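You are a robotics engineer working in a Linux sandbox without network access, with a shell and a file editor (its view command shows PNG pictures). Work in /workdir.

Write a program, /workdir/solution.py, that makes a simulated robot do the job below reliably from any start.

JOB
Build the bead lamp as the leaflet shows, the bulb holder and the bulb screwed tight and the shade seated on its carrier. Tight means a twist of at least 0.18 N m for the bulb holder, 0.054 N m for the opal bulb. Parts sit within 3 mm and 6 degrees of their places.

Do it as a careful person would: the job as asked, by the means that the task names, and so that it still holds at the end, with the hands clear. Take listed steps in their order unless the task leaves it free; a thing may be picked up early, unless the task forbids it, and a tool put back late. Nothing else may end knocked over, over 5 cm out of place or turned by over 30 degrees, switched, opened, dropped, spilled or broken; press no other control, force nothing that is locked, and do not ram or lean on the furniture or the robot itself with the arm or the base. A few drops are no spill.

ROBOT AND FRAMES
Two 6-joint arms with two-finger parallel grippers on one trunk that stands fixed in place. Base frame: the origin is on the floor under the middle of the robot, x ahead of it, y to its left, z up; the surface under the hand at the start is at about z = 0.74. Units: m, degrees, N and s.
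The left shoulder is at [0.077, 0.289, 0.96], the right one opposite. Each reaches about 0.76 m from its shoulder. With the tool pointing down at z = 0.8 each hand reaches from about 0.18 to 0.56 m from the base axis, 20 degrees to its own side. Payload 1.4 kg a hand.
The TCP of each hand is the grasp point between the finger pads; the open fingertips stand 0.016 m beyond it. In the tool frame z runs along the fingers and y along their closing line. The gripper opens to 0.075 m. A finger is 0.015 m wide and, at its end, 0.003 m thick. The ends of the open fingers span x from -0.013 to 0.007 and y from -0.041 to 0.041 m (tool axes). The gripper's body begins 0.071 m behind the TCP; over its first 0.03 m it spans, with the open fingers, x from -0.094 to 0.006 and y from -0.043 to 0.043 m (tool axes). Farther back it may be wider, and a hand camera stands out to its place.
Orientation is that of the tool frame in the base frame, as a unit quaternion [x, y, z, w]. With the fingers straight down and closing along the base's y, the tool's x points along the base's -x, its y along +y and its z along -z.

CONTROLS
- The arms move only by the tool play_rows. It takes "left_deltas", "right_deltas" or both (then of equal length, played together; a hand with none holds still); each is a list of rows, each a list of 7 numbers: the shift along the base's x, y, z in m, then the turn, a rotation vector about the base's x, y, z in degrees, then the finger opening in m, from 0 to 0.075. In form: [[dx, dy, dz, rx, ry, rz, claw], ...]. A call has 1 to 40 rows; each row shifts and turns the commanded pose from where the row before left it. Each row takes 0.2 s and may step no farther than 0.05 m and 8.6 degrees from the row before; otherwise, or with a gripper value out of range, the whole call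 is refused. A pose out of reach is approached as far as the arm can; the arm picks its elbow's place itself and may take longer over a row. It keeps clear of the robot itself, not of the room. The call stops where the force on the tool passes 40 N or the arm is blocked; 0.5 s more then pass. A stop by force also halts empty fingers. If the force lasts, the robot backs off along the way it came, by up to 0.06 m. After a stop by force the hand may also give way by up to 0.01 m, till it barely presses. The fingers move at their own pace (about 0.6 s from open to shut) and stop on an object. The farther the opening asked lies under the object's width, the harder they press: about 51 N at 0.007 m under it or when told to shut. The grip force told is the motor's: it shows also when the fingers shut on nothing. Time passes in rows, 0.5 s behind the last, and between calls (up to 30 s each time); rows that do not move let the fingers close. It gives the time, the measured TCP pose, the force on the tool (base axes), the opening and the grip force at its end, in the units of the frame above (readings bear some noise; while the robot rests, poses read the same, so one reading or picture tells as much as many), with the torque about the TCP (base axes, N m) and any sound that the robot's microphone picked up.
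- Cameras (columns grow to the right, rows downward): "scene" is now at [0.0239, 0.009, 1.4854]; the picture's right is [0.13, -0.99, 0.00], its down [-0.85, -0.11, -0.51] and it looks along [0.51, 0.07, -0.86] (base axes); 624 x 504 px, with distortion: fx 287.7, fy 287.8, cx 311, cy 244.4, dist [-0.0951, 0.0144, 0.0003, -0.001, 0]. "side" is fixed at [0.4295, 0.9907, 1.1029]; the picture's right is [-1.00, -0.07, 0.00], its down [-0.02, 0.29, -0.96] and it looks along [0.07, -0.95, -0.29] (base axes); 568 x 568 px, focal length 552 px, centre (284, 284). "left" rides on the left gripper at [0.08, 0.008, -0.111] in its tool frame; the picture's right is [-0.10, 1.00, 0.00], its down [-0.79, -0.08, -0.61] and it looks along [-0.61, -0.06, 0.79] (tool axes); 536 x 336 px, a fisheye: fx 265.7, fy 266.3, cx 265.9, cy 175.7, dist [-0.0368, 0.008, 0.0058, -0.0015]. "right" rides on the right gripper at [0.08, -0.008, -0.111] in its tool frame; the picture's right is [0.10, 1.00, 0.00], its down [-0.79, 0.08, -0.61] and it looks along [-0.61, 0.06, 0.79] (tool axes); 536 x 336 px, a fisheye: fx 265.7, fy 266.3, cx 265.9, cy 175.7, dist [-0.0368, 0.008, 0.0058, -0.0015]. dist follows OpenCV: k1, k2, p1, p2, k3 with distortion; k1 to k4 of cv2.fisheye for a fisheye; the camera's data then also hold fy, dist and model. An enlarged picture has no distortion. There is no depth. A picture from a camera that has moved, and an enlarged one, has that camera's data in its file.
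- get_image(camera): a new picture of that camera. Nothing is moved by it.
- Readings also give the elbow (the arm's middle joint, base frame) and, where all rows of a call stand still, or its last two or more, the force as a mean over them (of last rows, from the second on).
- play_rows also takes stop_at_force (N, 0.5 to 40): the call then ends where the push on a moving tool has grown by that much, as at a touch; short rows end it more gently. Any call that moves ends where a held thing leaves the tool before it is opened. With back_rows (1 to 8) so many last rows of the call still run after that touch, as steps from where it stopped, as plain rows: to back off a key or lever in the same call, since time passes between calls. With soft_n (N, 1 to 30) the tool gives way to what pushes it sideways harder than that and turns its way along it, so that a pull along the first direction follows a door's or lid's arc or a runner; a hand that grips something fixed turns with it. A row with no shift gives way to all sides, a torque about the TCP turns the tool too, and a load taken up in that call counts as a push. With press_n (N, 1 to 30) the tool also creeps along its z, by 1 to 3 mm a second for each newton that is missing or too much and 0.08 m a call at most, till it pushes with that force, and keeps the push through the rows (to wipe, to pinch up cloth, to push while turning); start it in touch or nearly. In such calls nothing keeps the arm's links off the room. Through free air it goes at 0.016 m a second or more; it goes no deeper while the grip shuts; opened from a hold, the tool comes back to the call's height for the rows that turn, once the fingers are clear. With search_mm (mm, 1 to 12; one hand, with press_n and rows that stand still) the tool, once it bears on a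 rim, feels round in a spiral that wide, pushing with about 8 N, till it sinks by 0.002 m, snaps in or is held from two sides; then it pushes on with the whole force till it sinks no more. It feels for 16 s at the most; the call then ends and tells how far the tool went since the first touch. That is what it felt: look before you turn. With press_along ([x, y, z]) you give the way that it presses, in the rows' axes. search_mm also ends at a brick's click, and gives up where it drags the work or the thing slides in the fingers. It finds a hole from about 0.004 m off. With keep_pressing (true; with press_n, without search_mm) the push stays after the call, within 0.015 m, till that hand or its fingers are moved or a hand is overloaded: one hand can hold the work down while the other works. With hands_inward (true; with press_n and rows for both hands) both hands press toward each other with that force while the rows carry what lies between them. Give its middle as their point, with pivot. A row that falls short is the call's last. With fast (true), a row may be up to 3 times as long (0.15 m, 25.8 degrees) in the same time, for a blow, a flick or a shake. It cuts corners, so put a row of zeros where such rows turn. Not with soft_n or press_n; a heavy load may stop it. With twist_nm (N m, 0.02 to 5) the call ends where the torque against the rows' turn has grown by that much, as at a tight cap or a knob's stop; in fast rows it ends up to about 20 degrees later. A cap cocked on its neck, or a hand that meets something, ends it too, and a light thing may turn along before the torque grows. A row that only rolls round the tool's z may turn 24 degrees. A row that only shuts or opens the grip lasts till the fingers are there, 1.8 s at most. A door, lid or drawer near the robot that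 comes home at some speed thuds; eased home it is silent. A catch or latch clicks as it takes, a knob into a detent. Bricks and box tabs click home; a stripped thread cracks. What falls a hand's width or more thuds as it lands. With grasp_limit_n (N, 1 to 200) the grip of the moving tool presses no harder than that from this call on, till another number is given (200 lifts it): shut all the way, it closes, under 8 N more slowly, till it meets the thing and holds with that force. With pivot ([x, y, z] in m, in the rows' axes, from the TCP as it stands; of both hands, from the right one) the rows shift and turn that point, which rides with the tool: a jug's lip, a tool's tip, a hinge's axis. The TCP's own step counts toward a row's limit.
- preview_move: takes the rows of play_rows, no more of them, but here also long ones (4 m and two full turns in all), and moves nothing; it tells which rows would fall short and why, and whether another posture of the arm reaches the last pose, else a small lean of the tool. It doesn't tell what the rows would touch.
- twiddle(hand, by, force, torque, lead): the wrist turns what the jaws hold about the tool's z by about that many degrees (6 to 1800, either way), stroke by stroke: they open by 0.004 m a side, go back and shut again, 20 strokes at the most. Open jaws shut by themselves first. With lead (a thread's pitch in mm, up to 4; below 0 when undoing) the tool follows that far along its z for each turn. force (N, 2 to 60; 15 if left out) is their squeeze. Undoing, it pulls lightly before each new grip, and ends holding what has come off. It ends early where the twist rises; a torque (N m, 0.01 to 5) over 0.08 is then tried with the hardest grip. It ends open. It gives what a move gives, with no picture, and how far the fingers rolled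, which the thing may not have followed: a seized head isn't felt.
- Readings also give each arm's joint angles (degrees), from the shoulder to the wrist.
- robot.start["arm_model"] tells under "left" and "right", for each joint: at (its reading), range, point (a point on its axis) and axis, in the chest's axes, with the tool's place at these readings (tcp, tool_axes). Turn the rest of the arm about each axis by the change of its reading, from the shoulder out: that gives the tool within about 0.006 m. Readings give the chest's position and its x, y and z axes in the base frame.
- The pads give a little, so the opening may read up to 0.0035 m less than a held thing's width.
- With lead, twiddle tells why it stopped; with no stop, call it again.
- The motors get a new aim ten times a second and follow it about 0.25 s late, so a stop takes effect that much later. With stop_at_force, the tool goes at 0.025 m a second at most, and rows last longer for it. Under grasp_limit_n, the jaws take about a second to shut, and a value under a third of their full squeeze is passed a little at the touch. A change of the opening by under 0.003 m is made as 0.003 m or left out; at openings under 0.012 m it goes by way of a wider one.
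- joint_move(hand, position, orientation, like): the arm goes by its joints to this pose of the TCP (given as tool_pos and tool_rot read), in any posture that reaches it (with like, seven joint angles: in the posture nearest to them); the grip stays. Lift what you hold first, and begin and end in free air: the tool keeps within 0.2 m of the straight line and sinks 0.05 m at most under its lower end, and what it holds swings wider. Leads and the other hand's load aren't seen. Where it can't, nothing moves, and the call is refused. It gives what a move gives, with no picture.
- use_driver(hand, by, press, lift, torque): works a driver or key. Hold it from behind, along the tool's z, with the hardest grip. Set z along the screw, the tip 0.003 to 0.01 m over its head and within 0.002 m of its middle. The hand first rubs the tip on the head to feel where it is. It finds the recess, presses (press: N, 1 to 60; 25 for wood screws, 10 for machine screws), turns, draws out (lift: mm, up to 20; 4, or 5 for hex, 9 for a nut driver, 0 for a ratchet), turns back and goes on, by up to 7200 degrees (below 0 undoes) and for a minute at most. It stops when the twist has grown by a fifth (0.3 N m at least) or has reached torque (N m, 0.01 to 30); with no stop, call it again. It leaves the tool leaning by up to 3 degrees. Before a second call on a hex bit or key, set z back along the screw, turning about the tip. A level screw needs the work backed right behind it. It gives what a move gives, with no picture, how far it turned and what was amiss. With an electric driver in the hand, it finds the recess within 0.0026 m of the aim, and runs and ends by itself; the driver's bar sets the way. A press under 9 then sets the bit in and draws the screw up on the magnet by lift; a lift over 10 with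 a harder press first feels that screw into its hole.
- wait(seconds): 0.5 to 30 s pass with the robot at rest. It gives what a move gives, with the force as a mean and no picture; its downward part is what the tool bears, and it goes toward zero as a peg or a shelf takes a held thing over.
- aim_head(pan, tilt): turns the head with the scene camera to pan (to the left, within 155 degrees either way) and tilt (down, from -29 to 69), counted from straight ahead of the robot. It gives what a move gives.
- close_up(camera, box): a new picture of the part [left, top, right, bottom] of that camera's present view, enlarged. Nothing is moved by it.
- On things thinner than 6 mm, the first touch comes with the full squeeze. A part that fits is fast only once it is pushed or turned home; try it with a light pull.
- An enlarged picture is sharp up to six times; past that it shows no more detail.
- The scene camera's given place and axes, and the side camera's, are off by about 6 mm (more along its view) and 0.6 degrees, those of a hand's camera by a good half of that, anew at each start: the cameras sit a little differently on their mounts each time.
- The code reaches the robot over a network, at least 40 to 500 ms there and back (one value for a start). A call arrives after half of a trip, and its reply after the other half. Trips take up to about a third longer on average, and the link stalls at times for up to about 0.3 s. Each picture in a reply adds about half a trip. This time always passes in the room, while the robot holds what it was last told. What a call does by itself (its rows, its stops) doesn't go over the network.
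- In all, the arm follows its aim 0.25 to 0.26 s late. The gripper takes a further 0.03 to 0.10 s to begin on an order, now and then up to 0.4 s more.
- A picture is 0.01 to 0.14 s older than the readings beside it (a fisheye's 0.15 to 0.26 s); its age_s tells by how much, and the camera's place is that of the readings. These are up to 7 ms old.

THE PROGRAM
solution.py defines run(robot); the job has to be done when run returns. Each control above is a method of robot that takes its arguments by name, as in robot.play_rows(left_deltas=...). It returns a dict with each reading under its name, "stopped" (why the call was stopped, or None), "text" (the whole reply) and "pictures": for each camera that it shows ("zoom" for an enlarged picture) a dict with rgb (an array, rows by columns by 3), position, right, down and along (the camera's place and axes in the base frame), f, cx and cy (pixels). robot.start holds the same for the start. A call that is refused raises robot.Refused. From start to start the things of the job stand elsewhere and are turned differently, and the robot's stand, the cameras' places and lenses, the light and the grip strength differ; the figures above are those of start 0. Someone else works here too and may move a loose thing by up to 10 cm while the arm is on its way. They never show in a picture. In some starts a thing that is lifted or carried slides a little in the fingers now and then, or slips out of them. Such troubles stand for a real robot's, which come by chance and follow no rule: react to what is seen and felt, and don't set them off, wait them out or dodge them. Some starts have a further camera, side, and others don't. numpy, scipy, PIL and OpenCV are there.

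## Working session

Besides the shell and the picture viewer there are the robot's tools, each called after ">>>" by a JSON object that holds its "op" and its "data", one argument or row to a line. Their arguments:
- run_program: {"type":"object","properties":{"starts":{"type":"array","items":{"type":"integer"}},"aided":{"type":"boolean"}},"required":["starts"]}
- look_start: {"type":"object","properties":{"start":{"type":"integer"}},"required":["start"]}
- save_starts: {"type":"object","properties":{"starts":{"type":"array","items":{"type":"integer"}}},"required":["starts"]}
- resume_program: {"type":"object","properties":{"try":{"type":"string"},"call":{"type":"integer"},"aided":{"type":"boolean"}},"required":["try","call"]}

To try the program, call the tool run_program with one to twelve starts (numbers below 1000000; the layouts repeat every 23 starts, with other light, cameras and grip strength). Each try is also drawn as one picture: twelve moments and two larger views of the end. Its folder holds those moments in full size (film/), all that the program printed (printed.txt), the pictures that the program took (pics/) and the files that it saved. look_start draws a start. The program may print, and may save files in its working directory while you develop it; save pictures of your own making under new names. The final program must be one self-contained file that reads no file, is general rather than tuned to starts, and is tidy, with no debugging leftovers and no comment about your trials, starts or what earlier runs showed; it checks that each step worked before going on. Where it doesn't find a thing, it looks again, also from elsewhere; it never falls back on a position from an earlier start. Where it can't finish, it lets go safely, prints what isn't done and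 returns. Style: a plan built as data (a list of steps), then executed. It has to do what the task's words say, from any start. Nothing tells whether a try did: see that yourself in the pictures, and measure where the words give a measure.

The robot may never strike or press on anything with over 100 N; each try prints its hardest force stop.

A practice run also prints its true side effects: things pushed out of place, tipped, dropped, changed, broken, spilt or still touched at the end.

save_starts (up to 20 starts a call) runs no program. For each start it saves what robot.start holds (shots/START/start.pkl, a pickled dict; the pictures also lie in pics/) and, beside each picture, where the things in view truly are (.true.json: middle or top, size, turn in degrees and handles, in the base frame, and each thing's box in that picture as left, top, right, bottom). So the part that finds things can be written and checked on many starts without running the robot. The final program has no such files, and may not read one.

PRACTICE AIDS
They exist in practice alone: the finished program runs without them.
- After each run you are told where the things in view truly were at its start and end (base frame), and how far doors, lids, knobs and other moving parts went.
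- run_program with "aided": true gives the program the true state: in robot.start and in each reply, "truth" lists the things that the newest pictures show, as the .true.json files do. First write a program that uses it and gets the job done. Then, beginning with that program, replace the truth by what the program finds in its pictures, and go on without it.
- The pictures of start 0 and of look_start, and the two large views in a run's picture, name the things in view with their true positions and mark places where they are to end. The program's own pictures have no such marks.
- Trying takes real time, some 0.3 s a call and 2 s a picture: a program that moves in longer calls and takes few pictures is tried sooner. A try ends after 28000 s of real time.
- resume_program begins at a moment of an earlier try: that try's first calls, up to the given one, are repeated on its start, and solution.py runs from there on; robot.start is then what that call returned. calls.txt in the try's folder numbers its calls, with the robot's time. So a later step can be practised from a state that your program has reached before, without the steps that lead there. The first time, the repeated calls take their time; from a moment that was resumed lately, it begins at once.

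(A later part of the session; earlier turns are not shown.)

```bash
cd /workdir; cat src/f_room.py src/g_look.py src/h_scene.py
```

```text
from e_arm import *

READY = np.radians([0, -15, -15, 80, 0, 0])
PARKED = {"left": np.radians([55, -15, 22, 80, 0, 0]), "right": np.radians([-40, -15, 22, 80, 0, 0])}


def hand_balls(opening):
    """Balls (x, y, z, radius) in tool axes that cover a hand with the room it should keep."""
    finger = [(-5, 1, 15.5, 2.5), (2.5, 1, 15.5, 2.5), (-11.5, 1.5, 12, 2.5), (5.5, 1.5, 12, 2.5), (-3, 2, 4, 3),
              (-19, 2.5, 0, 4), (5, 3, -2, 4.5), (-30, 3, -14, 5), (-11, 4, -14, 6), (3, 5, -17, 7), (-42, 4, -28, 6),
              (-19, 6, -32, 8), (1, 8, -34, 9), (-56, 6, -44, 8), (-28, 9, -50, 11), (0, 13, -52, 12),
              (-73, 6, -53, 8), (-89, 3, -57, 7), (-89, 16, -57, 7), (-40, 15, -62, 12), (-2, 17, -66, 13)]
    balls = [(x, side * (500 * opening + y), z, r) for x, y, z, r in finger for side in (1, -1)]
    balls += [(x, y, -82, 16) for x in np.linspace(-83, -4, 5) for y in np.linspace(-34, 34, 4)]
    balls += [(x, y, -72, 5) for x in (-93, 5) for y in (-42, -14, 14, 42)]
    balls += [(-44, y, -105, 40) for y in (-25, 25)] + [(-44, 0, -135, 45), (-44, 0, -170, 52)]
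    balls += [(x, 0, -122, 19) for x in (10, 35, 60)] + [(89, y, -122, 24) for y in (-9, 9)]
    return np.array(balls) / 1000


def arm_balls(arm, q, opening):
    """Centres and radii of the balls that cover an arm in each of these postures."""
    T, points, _ = chain(q)
    hand = hand_balls(opening)
    links = [points[:, i] + t * (points[:, i + 1] - points[:, i])
             for i, t in ((1, 0.7), (2, 0), (2, 0.25), (2, 0.5), (2, 0.75), (3, 0), (3, 0.5))]
    centres = np.concatenate([apply(T @ arm.model.tool, hand[:, :3]), np.stack(links, 1)], 1)
    return apply(arm.model.base, centres), np.r_[hand[:, 3], [0.055] * len(links)]


class Room:
    """What stands where, and the arms' ways through it."""

    def __init__(self, robot):
        self.robot = robot
        self.arms = [Arm(robot, side) for side in ("right", "left")]
        self.things, self.lamp = {}, []
        self.fixtures = [Thing("platform", [prism([(-200, 600), (165, 600), (165, 895), (-200, 895)], -420, 420, None)])]
        self.front, self.head = 0.3, None
        self.random = np.random.default_rng(0)

    def other(self, arm):
        return self.arms[arm is self.arms[0]]

    def standing(self):
        """The things that no hand holds."""
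        return [t for t in self.things.values() if all(t is not arm.held for arm in self.arms)]

    def clearance(self, arm, q, opening, load=None, things=None, floor=0.0):
        """The free room (m) round an arm in each posture. A load is a thing with its pose in tool axes.

        The table counts as that much farther off as floor says."""
        centres, radii = arm_balls(arm, q, opening)
        if load is not None:
            thing, grip = load
            centres = np.concatenate([centres, apply(arm.model.forward(q) @ grip, thing.dots)], 1)
            radii = np.r_[radii, np.zeros(len(thing.dots))]
        points = centres.reshape(-1, 3)
        free = np.minimum(points[:, 2] - TABLE + floor, 0.72 - np.abs(points[:, 1] - 0.07))
        low, high = points.min(0) - 0.1, points.max(0) + 0.1
        for thing in (self.standing() if things is None else things) + self.fixtures:
            if (thing.centre + thing.radius > low).all() and (thing.centre - thing.radius < high).all():
                free = np.minimum(free, thing.distance(points, 0.1))
        return (free.reshape(len(q), -1) - radii).min(1)

    def apart(self, arm, q, posture=None):
        """How far an arm in each posture stays from the other arm, as it stands or in the given posture."""
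        other = self.other(arm)
        mine, a = arm_balls(arm, q, arm.opening)
        theirs, b = arm_balls(other, (other.q if posture is None else posture)[None], other.opening)
        mine, a, theirs, b = mine[:, a > 0.011], a[a > 0.011], theirs[0, b > 0.011], b[b > 0.011]
        return (np.linalg.norm(mine[:, :, None] - theirs, axis=3) - a[:, None] - b).min((1, 2))

    def raised(self, arm, q, rise):
        T = arm.model.forward(q)
        out = (T[:3, 3] - arm.origin[:3, 3]) * [1, 1, 0]
        pull = np.clip(np.linalg.norm(out) - 0.38, -rise / 3, rise / 2)
        return np.clip(arm.solve(shifted(T, rise * UP - pull * unit(out)))[0], LOWEST + 0.06, HIGHEST - 0.06)

    def ways(self, arm, start, goal):
        """Lists of postures by way of which an arm might go, the simplest first."""
        yield [start, goal]
        for rise in (0.05, 0.1, 0.16, 0.24):
            a, b = self.raised(arm, start, rise), self.raised(arm, goal, rise)
            yield [start, self.raised(arm, (start + goal) / 2, rise), goal]
            yield [start, a, goal]
            yield [start, b, goal]
            yield [start, a, b, goal]
        a, b = (np.r_[q[0], READY[1:4], q[4:]] for q in (start, goal))
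        yield [start, a, b, goal]
        for _ in range(60):
            via = [self.raised(arm, q, self.random.uniform(0, 0.25)) + self.random.normal(0, 0.2, 6) for q in (start, goal)]
            yield [start, *np.clip(via, LOWEST + 0.06, HIGHEST - 0.06), goal]

    def route(self, arm, goal, upright=False):
        """A clear path of postures from where an arm is to the goal."""
        load = None if arm.held is None else (arm.held, arm.grip)
        best, best_score = None, -1.0
        for way in self.ways(arm, arm.q, goal):
            path = np.vstack([np.linspace(a, b, int(np.abs(b - a).max() / 0.05) + 2) for a, b in zip(way, way[1:])])
            T = arm.model.forward(path)
            free = np.minimum(self.clearance(arm, path, arm.opening, load), self.apart(arm, path) - 0.02)
            ends = [min(0.7 * free[k], free[k] - 0.003) + 0.2 * np.linalg.norm(T[:, :3, 3] - T[k, :3, 3], axis=1)
                    for k in (0, -1)]
            score = (free - np.minimum(np.minimum(*ends), 0.028)).min()
            if upright:
                score = min(score, ((T @ arm.grip)[:, 2, 2].min() - 0.975) / 4)
            if score > best_score and free.min() > min(0.004, free[0] - 0.003, free[-1] - 0.003):
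                best, best_score = path, score
            if best_score >= 0:
                break
        if best is None:
            raise Trouble("the %s arm has no clear way" % arm.side)
        return best

    def travel(self, arm, goal, pace=1.0, upright=False):
        """Take an arm to a posture, round whatever is in its way."""
        stopped = arm.follow(self.route(arm, goal, upright), pace)
        if stopped:
            raise Trouble("the %s arm was stopped on its way: %s" % (arm.side, stopped))

    def park(self, arm):
        if np.abs(arm.q - PARKED[arm.side]).max() > 0.15:
            self.travel(arm, PARKED[arm.side])
from f_room import *


def table_tone(view, room, hiding):
    """The table's own tones in a picture, or None where too little of it shows."""
    x, y = np.meshgrid(np.arange(room.front + 0.02, 0.85, 0.015), np.arange(-0.47, 0.66, 0.015))
    P = np.c_[x.ravel(), y.ravel(), np.full(x.size, TABLE)]
    P = P[view.inside(view.project(P), 8) & (apply(inv(view.T), P)[:, 2] > 0.04)]
    for thing in hiding:
        P = P[~thing.hides(view.T[:3, 3], P, 0.006)]
    if len(P) < 25:
        return None
    tones = np.log(sample(view.image, view.project(P))) @ TONES
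    return np.median(tones[tones[:, 0] > np.percentile(tones[:, 0], 75) - 0.45], 0).astype(np.float32)


def zoom_of(robot, view, box):
    """A new, enlarged picture of a part of a view."""
    zoom = View(robot.close_up(camera=view.name, box=[int(v) for v in box])["pictures"]["zoom"], view.name)
    zoom.T = view.T.copy()
    u, v = np.meshgrid(np.linspace(8, zoom.width - 8, 30), np.linspace(8, zoom.height - 8, 30))
    here = np.c_[u.ravel(), v.ravel()]
    there = view.pixels(np.c_[(here - zoom.centre) / zoom.focal, np.ones(len(here))])
    both = view.inside(there, 2)
    change = np.log(sample(zoom.image, here[both]) / sample(view.image, there[both])) @ TONES
    zoom.table = (view.table + np.median(change, 0)).astype(np.float32)
    return zoom


def enlarge(robot, view, points):
    """An enlarged picture of that part of a view which shows the points, or None if it shows none."""
    uv = view.project(points)
    size = np.array([view.width, view.height])
    low, high = np.clip(uv.min(0), 0, size), np.clip(uv.max(0), 0, size)
    if (high - low).min() < 2:
        return None
    half = np.minimum(max(0.58 * (high - low).max(), 0.09 * view.width), size / 2)
    middle = np.clip((low + high) / 2, half, size - half)
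    return zoom_of(robot, view, np.r_[middle - half, middle + half])


def resting(members, doubt):
    """The freedom of things on the table whose place is known within doubt (m)."""
    thing = members[0]
    turn = min(12.0, math.degrees(doubt / 0.025)) if len(members) == 1 else 0.3
    if abs(thing.axis[2]) > 0.98:
        return Free(members, thing.T[:3, 3], spread([doubt, doubt, 0.0002], [0.03, 0.03, turn]))
    return Free(members, thing.centre, spread([doubt, doubt, 0.0006], [0.7, 0.7, turn]))


def fitted(thing):
    """The freedom of a part on the lamp against the foot."""
    turn = math.degrees(thing.doubt / 0.025)
    tilt = turn if thing.name in ("holder", "bulb", "shade") else turn / 8
    side = thing.doubt if thing.name == "shade" else 0.0003
    return Free([thing], thing.T[:3, 3], spread([side, side, thing.doubt - 0.0007], [tilt, tilt, turn]))


def gripped(thing, T, slip):
    """The freedom of a thing that may have slipped so far (m) in the fingers of a tool at T."""
    turns = np.array([12, 12, 12] if thing.name == "bulb" else [2.5, 10, 2.5]) * (slip + 0.0003) / 0.004
    return Free([thing], T[:3, 3], spread(np.multiply([1, 0.3, 1], slip + 0.0003), turns, T[:3, :3]))


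class Eye:
    """New pictures from an arm's camera, with how the arm stood. close gives points to be enlarged."""

    def __init__(self, room, arm, close=None):
        self.arm, self.hand, self.state = arm, arm.hand, (arm.motors, arm.sense)
        view = View(room.robot.get_image(camera=arm.side)["pictures"][arm.side], arm.side)
        view.T = arm.T @ arm.mount
        tone = table_tone(view, room, list(room.things.values()) + room.fixtures[1:] + [a.hand for a in room.arms])
        view.table = arm.tone = tone if tone is not None else view.table if arm.tone is None else arm.tone
        zoom = None if close is None else enlarge(room.robot, view, close)
        self.views = [view] if zoom is None else [view, zoom]
        self.prior, self.free = arm.model.doubt(*self.state), None

    def find_mount(self):
        """Measure how the camera sits against its own open fingers."""
        view = self.views[0]
        free = Free([view], view.T[:3, 3], spread(0.002, 0.2))
        if fit([(view, self.hand)], [free], search=0.008, reaches=(0.003, 0.002, 0.001))[0][0] > 0.35:
            self.arm.mount = inv(self.hand.T) @ view.T
        view.T = self.hand.T @ self.arm.mount

    def learn(self):
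        """Correct the arm and its grip by where the pictures were found to be taken from."""
        if self.free is not None:
            self.arm.model.learn(*self.state, self.hand.T, self.free.cov)
        if self.arm.held is not None:
            self.arm.grip = inv(self.hand.T) @ self.arm.held.T


def match(room, eyes, slip=0.0):
    """Move the cameras and the things in view till their outlines lie on the pictures' edges.

    slip (m) is how far a held thing may have moved in the fingers. Gives for each thing
    in view the share of its outline that was seen where it is now taken to be."""
    views = [view for eye in eyes for view in eye.views]
    hands = [eye.hand for eye in eyes] + [arm.hand for arm in room.arms if all(arm is not e.arm for e in eyes)]
    everything = list(room.things.values()) + hands + room.fixtures[1:]
    pairs = [(v, t) for v in views for t in room.things.values() if len(outline(v, t, everything)[0]) >= 10]
    before = [(member, member.T) for member in views + everything]
    shares = {}
    for _ in range(3):
        for member, T in before:
            member.T = T
        seen, frees = {thing for _, thing in pairs}, []
        doubts = [thing.doubt for thing in seen] + [slip]
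        for eye in eyes:
            held = [] if eye.arm.held is None else [eye.arm.held]
            eye.free = Free(eye.views + [eye.hand] + held, eye.hand.T[:3, 3], eye.prior)
            frees += [eye.free] + [gripped(thing, eye.hand.T, slip) for thing in held]
            doubts.append(math.sqrt(np.trace(eye.prior[:3, :3]) + 0.04 * np.trace(eye.prior[3:, 3:])))
        if not pairs:
            break
        lamp = [thing for thing in room.standing() if thing in room.lamp]
        frees += [resting([thing], thing.doubt) for thing in room.standing() if thing in seen and thing not in lamp]
        if seen.intersection(lamp):
            frees += [resting(lamp, lamp[0].doubt)] + [fitted(thing) for thing in lamp[1:] if thing in seen]
        search = min(2.5 * max(doubts), 0.04) if max(doubts) > 0.0028 else 0.0
        reaches = (0.008, 0.004, 0.002, 0.001) if search > 0.02 else (0.004, 0.002, 0.001, 0.0006)
        result = dict(zip(pairs, fit(pairs, frees, everything, search, reaches)))
        for thing in seen:
            met = np.array([value for pair, value in result.items() if pair[1] is thing])
            shares[thing] = float(met[:, 0] @ met[:, 1] / max(1, met[:, 1].sum()))
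        kept = [pair for pair in pairs if shares[pair[1]] > 0.4]
        if len(kept) == len(pairs):
            break
        pairs = kept
    return shares, everything


def swings(T, point, axes, span, step):
    """Pose T turned about a point by up to span degrees about each of the axes."""
    turns = itertools.product(np.radians(np.arange(-span, span + 1, step)), repeat=len(axes))
    R = rot(np.array(list(turns)) @ np.array(axes))
    return pose(R, point - R @ point) @ T


def guesses(room, thing):
    """Other poses that a thing may have, from slipping in the fingers or turning where it rests."""
    for arm in room.arms:
        if thing is arm.held:
            y = arm.T[:3, 1]
            if thing.name == "bulb":
                across = unit(np.cross(y, thing.axis))
                return swings(thing.T, thing.at(0.0475), [across, np.cross(across, thing.axis)], 32, 8)
            return swings(thing.T, arm.T[:3, 3], [y], 36, 6)
    if thing.name == "carrier":
        return swings(thing.T, thing.at(0), [UP], 45, 3)
    if abs(thing.axis[2]) < 0.9:
        return swings(thing.T, thing.at(0.0475) if thing.name == "bulb" else thing.centre, [UP], 48, 6)
    return thing.T[None]


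def look(room, arms, sought=None, close=None, slip=0.0):
    """Look through the arms' cameras and correct the arms, what they hold and the things in view.

    The sought thing is tried in other poses too. Gives the shares as match does."""
    eyes = [Eye(room, arm, close) for arm in arms]
    shares, everything = match(room, eyes, slip)
    if sought is not None and shares.get(sought, 1.0) < (0.93 if sought.name == "bulb" else 0.65):
        first = [(member, member.T) for member in everything + [v for eye in eyes for v in eye.views]]
        views = [eye.views[-1] for eye in eyes]
        sought.T = ranked(views, sought, guesses(room, sought), everything, 0.012, 6.0)[0]
        sought.doubt = 0.006
        again = match(room, eyes, max(slip, 0.005))[0]
        if again.get(sought, 0.0) > shares[sought]:
            shares = again
        else:
            for member, T in first:
                member.T = T
    for eye in eyes:
        eye.learn()
    for thing, share in shares.items():
        if share > 0.6 and min(np.linalg.norm(thing.centre - eye.views[0].T[:3, 3]) for eye in eyes) < 0.35:
            thing.doubt = 0.001
    return shares
from g_look import *


def scene_view(robot):
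    """One sharp picture of the table, put together from enlarged parts of the head camera's view."""
    whole = View(robot.get_image(camera="scene")["pictures"]["scene"])
    region = np.array([[x, y, z] for x in (0.14, 0.84) for y in (-0.6, 0.72) for z in (TABLE, TABLE + 0.13)])
    uv = whole.project(region)
    size = [whole.width, whole.height]
    low, high = np.clip(uv.min(0), 0, size), np.clip(uv.max(0), 0, size)
    counts = np.ceil((high - low) / np.multiply(size, 0.36)).astype(int)
    zooms = []
    for cell in itertools.product(*map(range, counts)):
        box = np.r_[low + (high - low) * cell / counts - 6, low + (high - low) * np.add(cell, 1) / counts + 6]
        zooms.append(zoom_of(robot, whole, np.clip(box, 0, size + size)))
    focal = 850.0
    corners = np.array([(np.array([[0, 0], [z.width, z.height]]) - z.centre) / z.f for z in zooms]) * focal
    centre = -corners[:, 0].min(0)
    shape = tuple(int(v) for v in corners[:, 1].max(0) + centre)
    total, weight = np.zeros(shape[::-1] + (3,), np.float32), np.full(shape[::-1], 1e-6, np.float32)
    for zoom in zooms:
        k = focal / zoom.f
        M = np.c_[k * np.eye(2), centre - k * zoom.centre]
        ramps = [np.minimum(np.arange(n), np.arange(n)[::-1]).clip(0, 20) for n in (zoom.height, zoom.width)]
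        share = cv2.warpAffine(np.outer(*ramps).astype(np.float32), M, shape)
        gain = np.exp(-zoom.table @ np.linalg.inv(TONES)).astype(np.float32)
        total += cv2.warpAffine((zoom.rgb + np.float32(12)) * gain, M, shape) * share[..., None]
        weight += share
    R = whole.T[:3, :3]
    return View(dict(rgb=np.clip(total / weight[..., None] - 12, 0, 255), position=whole.T[:3, 3], right=R[:, 0],
                     down=R[:, 1], along=R[:, 2], f=focal, cx=centre[0] + 0.5, cy=centre[1] + 0.5))


GRID = np.stack(np.meshgrid(np.arange(0.12, 0.96, 0.002), np.arange(-0.6, 0.76, 0.002), indexing="ij"), -1)
# How a thing is spotted: a colour, the height on its axis and the radius (m) of a patch
# of that colour, and the tilts (degrees) at which the thing can rest on the table.
PATCHES = {
    "foot": ("foot", 0.0185, 0.06, [0]),
    "shade": ("rope", 0.03, 0.06, [0, 111.3]),
    "blue": ("blue", 0.019, 0.027, [0, 90]),
    "red": ("red", 0.0145, 0.021, [0, 90]),
    "green": ("green", 0.012, 0.018, [0, 90]),
    "block": ("walnut", 0.016, 0.028, [0]),
    "bulb": ("opal", 0.0475, 0.02, [71, 102]),
    "cream": ("cream", 0.0165, 0.024, [0, 90]),
    "holder": ("black", 0.0275, 0.012, [90, 0, 180]),
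    "carrier": ("brass", 0.008, 0.013, [0]),
}


def top_view(view, height):
    """The tones that a view shows on a level plane so far over the table, and where it shows any."""
    P = apply(inv(view.T), np.dstack([GRID, np.full(GRID.shape[:2], TABLE + height)]))
    uv = view.pixels(P)
    return view.tones(sample(view.image, uv)), view.inside(uv, 2) & (P[..., 2] > 0.04)


def find_front(view):
    """The x of the table's front edge."""
    tones, _ = top_view(view, 0.0)
    wood = (np.abs(tones) < [0.6, 0.1, 0.12]).all(2)[:, np.abs(GRID[0, :, 1] - 0.05) < 0.4].mean(1)
    steps = np.cumsum(np.where(GRID[:, 0, 0] < 0.4, wood - 0.4, 0))
    return GRID[steps.argmin(), 0, 0] + 0.012


def find_leaflet(view):
    """The room that the standing leaflet takes up, as a thing."""
    tones, _ = top_view(view, 0.0)
    paper = (ndimage.uniform_filter(tones[..., 1] + tones[..., 2], 3) < -0.2) & (tones[..., 0] > -0.2)
    paper = ndimage.uniform_filter(paper.astype(float), 5) > 0.4
    paper = ndimage.binary_opening(ndimage.binary_fill_holes(paper & (GRID[..., 0] > 0.35)), np.ones((9, 9)))
    labels, count = ndimage.label(paper)
    sizes = ndimage.sum(paper, labels, range(1, count + 1))
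    if count == 0 or sizes.max() < 3000:
        return []
    points = GRID[labels == 1 + sizes.argmax()]
    ways = about(UP, np.radians(np.arange(-40, 41)))[:, :2, :2]
    depths = np.einsum("pi,wi->wp", points, ways[:, :, 0])
    way = ways[np.argmin(np.percentile(depths, 12, axis=1) - np.percentile(depths, 1, axis=1))]
    local = points @ way
    front = np.percentile(local[:, 0], 1) - 0.008
    low, high = np.percentile(local[local[:, 0] < front + 0.035, 1], [0.5, 99.5])
    piece = prism([(0, 0), (180, 0), (90, 280), (40, 280)], 1000 * low - 10, 1000 * high + 10, None)
    R = np.eye(3)
    R[:2, :2] = way
    return [Thing("leaflet", [piece], pose(R, R[:, 0] * front + TABLE * UP))]


def rests(name, tilt, step=6):
    """Poses of a thing that rests at a tilt with its patch over the origin, one for each heading."""
    R = about(Y, math.radians(tilt))
    lowest = min((piece.points @ R[2]).min() for piece in SHAPES[name])
    T = pose(R, [-R[0, 2] * PATCHES[name][1], 0, TABLE - lowest])
    span = 90 if name in ("carrier", "block") else 1 if tilt % 180 == 0 else 360
    return pose(about(UP, np.radians(np.arange(0, span, step)))) @ T


def patches(room, view, name, hiding):
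    """The likeliest places on the table of a thing's patch of colour."""
    colour, height, radius, tilts = PATCHES[name]
    level = apply(rests(name, tilts[0])[0], height * UP)[2]
    tones, shown = top_view(view, level - TABLE)
    reach = int(radius / 0.002 * 1.7)
    x, y = np.mgrid[-reach:reach + 1, -reach:reach + 1] * 0.002 / radius
    apart, sector = np.hypot(x, y), np.round(np.arctan2(y, x) * 2 / np.pi) % 4
    parts = [apart < 0.9] + [(apart > 1.25) & (apart < 1.7) & (sector == k) for k in range(4)]
    inner, *outer = (np.float32(part / part.sum()) for part in parts)
    contrast = np.array([cv2.filter2D(tones, -1, inner - part) for part in outer])
    contrast = contrast[..., 0].clip(0) if colour in ("cream", "opal") else np.linalg.norm(contrast, axis=3)
    contrast = np.sort(contrast, 0)[:2].mean(0)
    score = cv2.filter2D(likeness(tones, colour), -1, inner) * contrast / (contrast + 0.3)
    score *= shown & (GRID[..., 0] > room.front - 0.01) & (GRID[..., 0] < 0.86)
    peaks = np.flatnonzero((score == ndimage.maximum_filter(score, reach)) & (score > 0.08))
    places = GRID.reshape(-1, 2)[peaks[np.argsort(-score.flat[peaks])]]
    points = np.c_[places, np.full(len(places), level)]
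    for thing in hiding:
        points = points[~thing.hides(view.T[:3, 3], points, 0.015 if thing.name == "hand" else -0.001)]
    return points[:5] * [1, 1, 0]


def possible(thing, poses, others):
    """Those of the poses in which a thing is not inside another, and leans on one if its tilt needs that."""
    points = apply(poses, thing.dots).reshape(-1, 3)
    free = np.min([np.full(len(points), 0.06)] + [t.distance(points) for t in others], 0).reshape(len(poses), -1)
    leans = (poses[:, 2, 2] < 0) & (thing.name == "bulb")
    return poses[(free.min(1) > -0.008) & (~leans | (free[:, thing.dots[:, 2] < 0.017].min(1) < 0.004))]


def refine(view, thing, hiding, search, within=0.001):
    """Fit a thing on the table to a view whose place is known. Gives the share met and the points' number."""
    view = view.cut(apply(thing.T, thing.dots), 60)
    return fit([(view, thing)], [resting([thing], search)], hiding, search, (0.005, 0.004, 2 * within))[0]


def find(room, view, name, pieces=None, within=0.001):
    """Search a view for a thing that stands or lies on the table. Gives it, or None."""
    thing, best, best_share = Thing(name, pieces or SHAPES[name]), None, 0.55
    others = list(room.things.values())
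    hiding = others + room.fixtures[1:] + [arm.hand for arm in room.arms]
    rested = np.vstack([rests(name, tilt, 6 if name in ("bulb", "carrier") else 12) for tilt in PATCHES[name][3]])
    search = 0.008 + 0.3 * PATCHES[name][2]
    for place in patches(room, view, name, hiding):
        poses, results = possible(thing, shifted(rested, place), others), []
        if not len(poses):
            continue
        for thing.T in [poses[0], *ranked([view], thing, poses, hiding, search)[:3]]:
            usual = abs(thing.T[2, 2] - rested[0, 2, 2]) < 0.1
            share, count = refine(view, thing, hiding, search, within)
            results.append(((share - 0.5 + 0.08 * usual) * count if count else -np.inf, share, thing.T))
        _, share, T = max(results, key=lambda result: result[0])
        if share > best_share:
            best, best_share = Thing(name, thing.pieces, T), share + 0.1
        if share > 0.75:
            break
    return best


def first_survey(room, view):
    """Find the table's edge and the leaflet, and correct the head camera's place by the large things' sizes."""
    room.front = find_front(view)
    room.fixtures += find_leaflet(view)
    found = [find(room, view, name, within=0.003) for name in ("foot", "shade", "block", "carrier")]
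    found = [thing for thing in found if thing is not None]
    for _ in range(2 if found else 0):
        frees = [Free([view], view.T[:3, 3], spread(0.007, 0.6))] + [resting([thing], 0.05) for thing in found]
        fit([(view, thing) for thing in found], frees, found, reaches=(0.005, 0.003, 0.002))
    room.head = view.T


def take_stock(room, view):
    """Check in a view that the things are where they were, and search it for those that are not."""
    hands = [arm.hand for arm in room.arms]
    loose = [thing for thing in room.standing() if thing not in room.lamp]
    everything = room.standing() + hands
    for thing in loose:
        T = thing.T
        share, count = refine(view, thing, everything, 0.004)
        if count and share < (0.75 if thing.name == "bulb" else 0.6):
            del room.things[thing.name]
        elif np.linalg.norm(thing.T[:3, 3] - T[:3, 3]) < 0.003 + thing.doubt:
            thing.T = T
    if room.lamp:
        foot = room.lamp[0]
        solid = [thing for thing in room.lamp if thing.name != "carrier"]
        lamp = Thing("foot", [piece.moved(inv(foot.T) @ t.T) for t in solid for piece in t.pieces], foot.T)
        if refine(view, lamp, [t for t in everything if t not in solid and t.name in room.things], 0.008)[0] < 0.5:
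            members = {thing.name: room.things.pop(thing.name) for thing in room.lamp}
            lamp = find(room, view, "foot", lamp.pieces) or foot
            room.things.update(members)
        shift = (lamp.T[:3, 3] - foot.T[:3, 3]) * [1, 1, 0]
        if np.linalg.norm(shift) > 0.004:
            for thing in room.lamp:
                thing.T, foot.doubt = shifted(thing.T, shift), 0.003
    find_missing(room, view)


def find_missing(room, view):
    for name in PATCHES:
        if name not in room.things:
            thing = find(room, view, name)
            if thing is not None:
                room.things[name] = thing


def survey(room):
    """Take the arms out of the head camera's view and find all things that it shows."""
    for arm in room.arms:
        room.park(arm)
    if room.head is None:
        room.robot.aim_head(pan=5, tilt=60)
    view = scene_view(room.robot)
    view.table = table_tone(view, room, room.standing())
    if room.head is None:
        first_survey(room, view)
    view.T = room.head
    take_stock(room, view)
    return view


def begin(room):
    """Find all things, and measure by them how the arms truly stood at the start."""
    eyes = [Eye(room, arm) for arm in room.arms]
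    for eye in eyes:
        eye.find_mount()
        eye.arm.follow(np.linspace(eye.arm.q, np.r_[eye.arm.q[0], READY[1:]], 8)[1:])
    survey(room)
    match(room, eyes)
    for eye in eyes:
        eye.learn()
```

```bash
cd /workdir; cat src/i_grasp.py src/j_plan.py src/k_skills.py src/l_screw.py
```

```text
from h_scene import *

# Where a part is gripped: height on its axis, how far that lies beyond the TCP, width (m), force (N).
GRIPS = {
    "foot": (0.135, 0.0, 0.0097, 60),
    "blue": (0.019, 0.001, 0.0576, 25),
    "cream": (0.0165, 0.003, 0.0516, 25),
    "red": (0.0145, 0.005, 0.0456, 25),
    "green": (0.012, 0.0075, 0.0396, 25),
    "carrier": (0.010, 0.010, 0.026, 30),
    "holder": (0.028, 0.008, 0.0262, 30),
    "bulb": (0.0475, 0.003, 0.0448, 12),
    "shade": (0.126, 0.003, 0.0534, 20),
}
# Heights (m) of a part's lower end over the table: where it meets the lamp,
# the highest at which it may be let go, and where it ends up.
LEVELS = {
    "blue": (0.17, 0.14, 0.022),
    "cream": (0.17, 0.14, 0.06),
    "red": (0.17, 0.14, 0.093),
    "green": (0.17, 0.14, 0.122),
    "carrier": (0.17, 0.148, 0.146),
    "holder": (0.17, 0.166, 0.162),
    "bulb": (0.204, 0.194, 0.188),
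    "shade": (0.257, 0.148, 0.1486),
}
SCREWED = ("holder", "bulb")
LEANS = np.radians(np.arange(-135, 136, 3))
SPINS = pose(about(UP, np.radians(np.arange(0, 360, 15))))
BACK = 0.07


def gape(name):
    """How wide the fingers open for a part."""
    return min(OPEN, GRIPS[name][2] + 0.028)


def backed(T, by):
    return T @ pose(p=-by * UP)


def clear_of(pieces, poses, opening):
    """Which of the tool poses, and the way into them, leave the hand clear of the pieces."""
    balls = hand_balls(opening)
    points = apply(np.array([poses, backed(poses, 0.02)]), balls[:, :3])
    free = Thing("part", pieces).distance(points.reshape(-1, 3)).reshape(points.shape[:-1]) - balls[:, 3]
    return free.min((0, 2)) > 0.001


@cache
def grasps(name):
    """Tool poses in a part's own axes, at all leans against its axis. The bulb's globe can be taken askew too."""
    height, depth, width, _ = GRIPS[name]
    poses = pose(about(Y, -LEANS) @ np.diag([-1.0, 1, -1]), height * UP) @ pose(p=[0.001, 0, -depth])
    if name == "carrier":
        poses = SPINS[3] @ poses
    if name == "bulb":
        ups = about(Y, np.radians([-71, 71]))[..., 2]
        askew = np.vstack([turned(poses[poses[:, :3, 2] @ up < -0.55][::2], about(up, turn), height * UP)
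                           for up in ups for turn in np.radians([-54, -36, -18, 18, 36, 54])])
        poses = np.vstack([poses, askew[clear_of(SHAPES[name][1:], askew, width)]])
    return poses[clear_of(SHAPES[name], poses, gape(name))]


def upright(T):
    return abs(T[2, 2]) > 0.9


def alike(name, T):
    """The poses in which a part looks as at T, and in which it can be gripped along its y."""
    if upright(T):
        poses = T @ (SPINS[::6] if name == "carrier" else SPINS)
    else:
        y = unit(np.cross(UP, T[:3, 2]))
        poses = pose(np.c_[np.cross(y, T[:3, 2]), y, T[:3, 2]], T[:3, 3]) @ SPINS[::12]
    if name in BEADS and not upright(T):
        poses = np.vstack([poses, poses @ pose(about(Y, np.pi), 2 * GRIPS[name][0] * UP)])
    return poses


def effort(room, arm, stages, opening, things, checked):
    """How awkward it is for an arm to pass through each series of tool poses; infinite if it cannot.

    stages has the series along its first axis; the first few (checked) must be clear of the things."""
    shape = stages.shape[1:-2]
    stages = stages.reshape(len(stages), -1, 4, 4)
    cost = np.full(stages.shape[1], np.inf)
    wrists = apply(stages[0], -TOOL[None])[:, 0] - arm.origin[:3, 3]
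    near = np.linalg.norm(stages[0, :, :2, 3] - arm.origin[:2, 3], axis=1)
    able = np.flatnonzero((near > 0.17) & (stages[0, :, 2, 2] < 0.1) & (np.linalg.norm(wrists, axis=1) < 0.61))
    if len(able):
        q, spare = arm.solve(stages[:, able])
        keep = (spare.min(0) > 0) & (np.ptp(q, axis=0).max(1) < 1.0)
        able, q, spare = able[keep], q[:, keep], spare.min(0)[keep]
    if len(able):
        centres, radii = arm_balls(arm, q[0], opening)
        keep = (centres[..., 2] - radii).min(1) > TABLE
        able, q, spare = able[keep], q[:, keep], spare[keep]
    if len(able):
        free = np.min([room.clearance(arm, q[k], opening, things=things, floor=0.012) for k in range(checked)], 0)
        wrist = q[0, :, 4:] ** 2 @ [0.3, 0.15]
        cost[able] = np.where(free > 0.001, wrist + 0.04 / (spare + 0.04) + 150 * np.maximum(0.012 - free, 0)
                              + 10 * np.maximum(0.03 - free, 0) + 0.6 * (1 + stages[0, able, 2, 2]), np.inf)
    return cost.reshape(shape)


def around(room, thing):
    return [other for other in room.standing() if other is not thing]


def table_effort(room, arm, thing, poses, grips):
    """For each grip and each pose of a part on the table: the effort of taking or leaving it there."""
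    T = poses[None] @ grips[:, None]
    stages = np.array([T, backed(T, BACK / 2), backed(T, BACK), shifted(T, 0.03 * UP)])
    return effort(room, arm, stages, gape(thing.name), around(room, thing), 3)


def on_lamp(room, height):
    """The poses of a part at a height on the lamp's axis."""
    return pose(p=room.things["foot"].at(height)) @ SPINS


def lamp_effort(room, arm, thing, grips):
    """For each grip and each of a part's poses on the lamp: the effort of putting it there."""
    meet, leave, _ = LEVELS[thing.name]
    T = on_lamp(room, leave)[None] @ grips[:, None]
    over = shifted(T, (meet - leave + 0.02) * UP)
    stages = np.array([T, backed(T, 0.04), over, (T + over) / 2])
    cost = effort(room, arm, stages, gape(thing.name), around(room, thing), 2)
    if thing.name in SCREWED:
        lean = np.degrees(np.arccos(-T[..., 2, 2].clip(-1, 1)))
        cost += np.where(lean > MOST_LEAN[thing.name], np.inf, lean / 20)
    return cost


MOST_LEAN = {"holder": 10, "bulb": 35}
from i_grasp import *

HANDLING = 3.0


def elbow_room(room, points, things):
    """How far places on the table lie from the things and from the table's edge."""
    free = [thing.distance(points + z * UP, 0.3) for thing in things + room.fixtures[1:] for z in (0.01, 0.15)]
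    return np.min(free + [points[:, 0] - room.front + 0.015], 0)


def places(room, step):
    x, y = np.meshgrid(np.arange(room.front + 0.06, 0.56, step), np.arange(-0.44, 0.5, step))
    return np.c_[x.ravel(), y.ravel(), np.full(x.size, TABLE)]


def stops(room, thing):
    """Where a part can be put down on its way: for each stop, the poses that are alike there."""
    points = places(room, 0.02)
    free = elbow_room(room, points, around(room, thing)) - thing.radius
    shifts = []
    for aim in [(0.34, y) for y in (-0.32, -0.16, 0, 0.16, 0.32)] + [(0.44, y) for y in (-0.25, 0, 0.25)]:
        score = np.minimum(free, 0.07) - 0.25 * np.linalg.norm(points[:, :2] - aim, axis=1) - (free < 0.012)
        for shift in shifts:
            score -= np.linalg.norm(points[:, :2] - shift[:2], axis=1) < 0.06
        if score.max() > -0.5:
            shifts.append(points[score.argmax()] * [1, 1, 0])
    tilts = {"holder": (0, 90), "bulb": (71,)}.get(thing.name, (0,))
    poses = np.vstack([rests(thing.name, tilt, 30) for tilt in tilts])
    return [alike(thing.name, shifted(T, shift)) for shift in shifts for T in poses]


def stop_efforts(room, arm, thing, nodes, grips):
    """The least effort for each grip at each of the stops."""
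    cost = table_effort(room, arm, thing, np.vstack(nodes), grips)
    return np.minimum.reduceat(cost, np.cumsum([0] + [len(node) for node in nodes[:-1]]), axis=1)


class Way:
    """The cheapest way of a part to its goal, with stops on the table for a change of grip or hand.

    goal(arm, grips) gives the effort at the goal for each grip and each of the poses there."""

    def __init__(self, room, thing, goal):
        self.room, self.thing, self.goal = room, thing, goal
        self.grips = grasps(thing.name)
        self.ends = np.array([goal(arm, self.grips).min(1) for arm in room.arms])
        self.nodes, self.rest = [], np.zeros(0)

    def add_stops(self):
        """Work out the stops and the effort that remains from each."""
        self.nodes = stops(self.room, self.thing)
        if not self.nodes:
            return
        efforts = np.array([stop_efforts(self.room, arm, self.thing, self.nodes, self.grips) for arm in self.room.arms])
        for _ in range(4):
            self.rest = (efforts + self.ends[..., None]).min((0, 1)) + HANDLING
            self.ends = np.minimum(self.ends, (efforts + self.rest).min(2))

    def start(self, penalty=0.0):
        """The arm and the tool's pose, in the part's axes, to take the part with, and the whole effort."""
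        poses = alike(self.thing.name, self.thing.T)
        here = np.array([table_effort(self.room, arm, self.thing, poses, self.grips) for arm in self.room.arms]) + penalty
        if (here.min(2) + self.ends).min() > here.min() + HANDLING + 1.5:
            self.add_stops()
        cost = here + self.ends[..., None]
        side, grip, spin = np.unravel_index(cost.argmin(), cost.shape)
        if not np.isfinite(cost.min()):
            raise Trouble("no hand can get the %s to its place" % self.thing.name)
        return self.room.arms[side], poses[spin], self.grips[grip], cost.min()

    def onward(self, arm):
        """The pose at which the arm should put the part down, or None if it can take it to its goal."""
        grip = inv(arm.grip)
        direct = self.goal(arm, grip[None]).min()
        if direct > HANDLING + 3 and not self.nodes:
            self.add_stops()
        if self.nodes:
            poses, tilts = np.vstack(self.nodes), np.array([0, -3, 3, -7, 7])
            grips = np.array([turned(grip, about(grip[:3, 1], math.radians(a)), grip[:3, 3]) for a in tilts])
            cost = table_effort(self.room, arm, self.thing, poses, grips) + 0.3 * np.abs(tilts)[:, None]
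            cost += np.repeat(self.rest, [len(node) for node in self.nodes])
            tilt, stop = np.unravel_index(cost.argmin(), cost.shape)
            if cost.min() < direct:
                return poses[stop] @ grips[tilt] @ arm.grip
        if not np.isfinite(direct):
            raise Trouble("the %s lies badly in the fingers" % self.thing.name)
        return None


def watch_posture(room, arm, point, postures):
    """A posture from which an arm's camera sees a point from the side while the other arm passes the postures."""
    other = room.other(arm)
    bearing, rise, apart, lean = (a.ravel() for a in np.meshgrid(
        np.radians(np.arange(0, 360, 15)), np.radians([12, 22, 32]), [0.22, 0.26, 0.31], np.radians([10, 22, 34, 46])))
    R = about(UP, bearing) @ about(Y, -lean) @ np.diag([-1.0, 1, -1])
    rays = (about(UP, bearing) @ about(Y, rise))[..., 0]
    T = pose(R, point - apart[:, None] * rays - R @ arm.mount[:3, 3])
    cost = effort(room, arm, T[None], OPEN, room.standing(), 1)
    able = np.flatnonzero(np.isfinite(cost))
    if not len(able):
        return None
    T, rays, q = T[able], rays[able], arm.solve(T[able])[0]
    seen = apply(inv(T @ arm.mount), point[None])[:, 0]
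    below = np.degrees(np.arctan2(seen[:, 1], seen[:, 2]))
    theirs = (other.model.forward(postures[0]) @ other.mount)[:3, 3] - point
    across = np.abs(np.cross(unit(rays * [1, 1, 0]), unit(theirs * [1, 1, 0]))[:, 2])
    free = np.min([room.apart(arm, q, posture) for posture in postures] + [room.clearance(arm, q, OPEN) + 0.01], 0)
    cost = cost[able] + 4 * (1 - across) + 12 * apart[able] + rise[able] + 0.2 * np.maximum(np.abs(below + 4) - 14, 0)
    cost += np.where(free < 0.03, np.inf, 60 * np.maximum(0.06 - free, 0)) + 0.3 * np.abs(q - arm.q).max(1)
    hand = Thing("hand", finger_pieces(other.opening), other.model.forward(postures[0]))
    for i in np.argsort(cost)[:40]:
        eye = (T[i] @ arm.mount)[:3, 3]
        front = point - 0.02 * rays[i] - [[0, 0, 0], [0, 0, 0.02]]
        hiding = [hand] + [thing for thing in room.standing() if thing not in room.lamp]
        if np.isfinite(cost[i]) and not any(thing.hides(eye, front, 0.002).any() for thing in hiding):
            return q[i]
    return None
from j_plan import *


def surround(thing, grow=1.6):
    return thing.centre + grow * (apply(thing.T, thing.dots) - thing.centre)


def straightened(thing, axis, point):
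    """A thing's pose with its lower end at the point and its axis turned, the least it can, to this one."""
    return pose(turn_onto(thing.axis, axis) @ thing.T[:3, :3], point)


def grounded(thing, T):
    """A thing's pose T, raised or lowered till it touches the table."""
    return shifted(T, (TABLE - min(apply(T, piece.points)[:, 2].min() for piece in thing.pieces)) * UP)


def at_rest(thing):
    """The pose in which a thing comes to rest when it is let go on the table."""
    tilt = angle(thing.axis, UP)
    tilt -= min(PATCHES[thing.name][3][:1 if thing.name == "bulb" else None], key=lambda rest: abs(rest - tilt))
    R = about(unit(np.cross(thing.axis, UP)), math.radians(tilt))
    return grounded(thing, turned(thing.T, R, thing.at(PATCHES[thing.name][1])))


def see_held(room, arms, slip, close=None):
    """Measure how the first arm holds its part. Gives the shares of all things in view."""
    thing = arms[0].held
    if close is None and thing.radius < 0.06:
        close = surround(thing)
    for slip in (slip, 0.012):
        shares = look(room, arms, thing, close, slip)
        if shares.get(thing, 0.0) > 0.45:
            return shares
    raise Trouble("the %s doesn't show in the fingers" % thing.name)


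def take(room, arm, thing, P, G):
    """Take a part, whose pose is P, with the tool at G in its axes. False if it turns out to lie elsewhere."""
    _, _, width, force = GRIPS[thing.name]
    room.park(room.other(arm))
    thing.T, arm.claw = P, OPEN
    room.travel(arm, arm.solve(backed(P @ G, BACK))[0])
    for back, thing.doubt in ((0.03, 0.006), (0.0, 0.002)):
        close = surround(thing) if not upright(P) else None
        if look(room, [arm], thing, close).get(thing, 0.0) < 0.5:
            raise Trouble("the %s is not where it was" % thing.name)
        if np.linalg.norm(gap(P, thing.T) * [1, 1, 1, 0.06, 0.06, 0.06]) > 0.015:
            return False
        arm.claw = gape(thing.name)
        arm.move(backed(thing.T @ G, back), 0.5 if back else 0.3, free=bool(back), rest=2 if back else 1)
    arm.settle(thing.T @ G, 0.0012)
    arm.set_claw(0.0, force)
    if not width - 0.006 < arm.opening < width + 0.004:
        raise Trouble("the fingers missed the %s" % thing.name)
    T = arm.T
    thing.T = shifted(thing.T, T[:3, 1] * ((T[:3, 3] - thing.at(GRIPS[thing.name][0])) @ T[:3, 1]))
    arm.held, arm.grip, arm.width = thing, inv(T) @ thing.T, arm.opening
    if thing.name == "foot":
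        arm.move(T, push=9 * UP, free=False)
    arm.move(shifted(T, 0.04 * UP), 0.4, rest=2)
    see_held(room, [arm], 0.003)
    return True


def let_go(arm, back=0.04):
    thing, arm.held = arm.held, None
    arm.set_claw(gape(thing.name))
    arm.move(backed(arm.T, back), rest=2, push=np.zeros(3))


def put_down(room, arm, P):
    """Put the held part on the table at pose P."""
    thing = arm.held
    heavy = thing.name == "foot"
    room.travel(arm, arm.solve(shifted(P @ inv(arm.grip), 0.035 * UP))[0], 0.5 if heavy else 1.0, heavy)
    see_held(room, [arm], 0.003)
    P = grounded(thing, straightened(thing, P[:3, 2], P[:3, 3]))
    T = P @ inv(arm.grip)
    arm.move(shifted(T, 0.006 * UP), 0.3)
    if heavy:
        arm.bias *= 0
    else:
        arm.settle(shifted(T, 0.006 * UP), 0.0015)
    arm.move(shifted(T, (0.0 if heavy else -0.002) * UP), 0.15, push=np.zeros(3), free=False)
    let_go(arm)
    thing.T, thing.doubt = at_rest(thing), 0.006
    close = surround(thing) if not upright(P) else None
    if look(room, [arm], thing, close).get(thing, 0.0) < 0.5:
        raise Trouble("the %s did not stay where it was put" % thing.name)


def fetch(room, thing, goal):
    """Get a part into a hand that can take it to its goal, by way of stops on the table. Gives that arm."""
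    for _ in range(7):
        way = Way(room, thing, goal)
        arm, P, G, _ = way.start()
        if take(room, arm, thing, P, G):
            stop = way.onward(arm)
            if stop is None:
                return arm
            put_down(room, arm, stop)
    raise Trouble("the %s can't be got into a fitting grip" % thing.name)


def tool_over_lamp(room, arm, height):
    """The tool's pose that holds its part upright on the lamp's axis at a height."""
    return straightened(arm.held, UP, room.things["foot"].at(height)) @ inv(arm.grip)


def see_over_lamp(room, arms, slip):
    """Measure the held part against the lamp."""
    thing, foot = arms[0].held, room.things["foot"]
    meet = LEVELS[thing.name][0]
    close = np.vstack([thing.at(z) + np.array([[x, y, 0] for x in (-1, 1) for y in (-1, 1)]) * min(thing.radius, 0.04)
                       for z in (0, 0.06 if thing.name == "bulb" else 0.04)] + [foot.at(meet - 0.06)])
    shares = see_held(room, arms, slip, close)
    if max(shares.get(part, 0.0) for part in room.lamp) < 0.55:
        raise Trouble("the lamp is not where it was")


def call_watcher(room, arm, postures, height):
    """Have the other arm's camera watch the lamp from the side, if it can. Gives the arms that look."""
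    other = room.other(arm)
    q = watch_posture(room, other, room.things["foot"].at(height), postures)
    if q is None:
        return [arm]
    other.claw = OPEN
    room.travel(other, q)
    return [arm, other]


def hover(room, arm, watched):
    """Bring the held part over the lamp. Gives the arms that look."""
    thing, foot = arm.held, room.things["foot"]
    meet, leave, _ = LEVELS[thing.name]
    cost = lamp_effort(room, arm, thing, inv(arm.grip)[None])[0]
    T = on_lamp(room, meet + 0.025)[cost.argmin()] @ inv(arm.grip)
    room.travel(arm, arm.solve(T)[0])
    postures = arm.solve(np.array([shifted(T, -dz * UP) for dz in (0.02, 0.0, meet + 0.025 - leave)]))[0]
    arms = call_watcher(room, arm, postures, meet) if watched else [arm]
    foot.doubt = 0.005
    see_over_lamp(room, arms, 0.003)
    arm.move(tool_over_lamp(room, arm, meet + 0.01), 0.3, rest=2)
    see_over_lamp(room, arms, 0.001)
    return arms
from k_skills import *

STEP = 6
# For each screwed part: the force (N) of the grip, and the twist (N m) that it is given.
TWISTS = {"holder": (200, 0.33), "bulb": (14, 0.14)}


def circling(room, arm, thing, T):
    """Tool poses got by turning T clockwise round a part, and in which of them the arm has room."""
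    point = thing.at(0)
    R = about(UP, -np.radians(np.arange(0, 360, STEP)))
    poses = pose(R, point - R @ point) @ T
    q, spare = arm.solve(poses)
    free = room.clearance(arm, q, gape(thing.name), things=around(room, thing))
    return poses, (spare > 0.05) & (free > 0.004) & (room.apart(arm, q) > 0.015)


def best_stroke(room, arm, thing):
    """The tool poses of the longest stroke with which an arm can turn a part on the lamp."""
    P = pose(p=room.things["foot"].at(thing.at(0)[2] - TABLE))
    best, most = None, 0
    for G in grasps(thing.name):
        lean = angle(G[:3, 2], -UP)
        if lean < 25 and abs(G[2, 1]) < 0.01:
            poses, fine = circling(room, arm, thing, P @ G)
            labels, count = ndimage.label(np.r_[fine, fine])
            run = np.flatnonzero(labels == np.bincount(labels)[1:].argmax() + 1) % len(fine) if count else []
            if len(run) - lean / 3 > most:
                best, most = poses[run], len(run) - lean / 3
    return best
```

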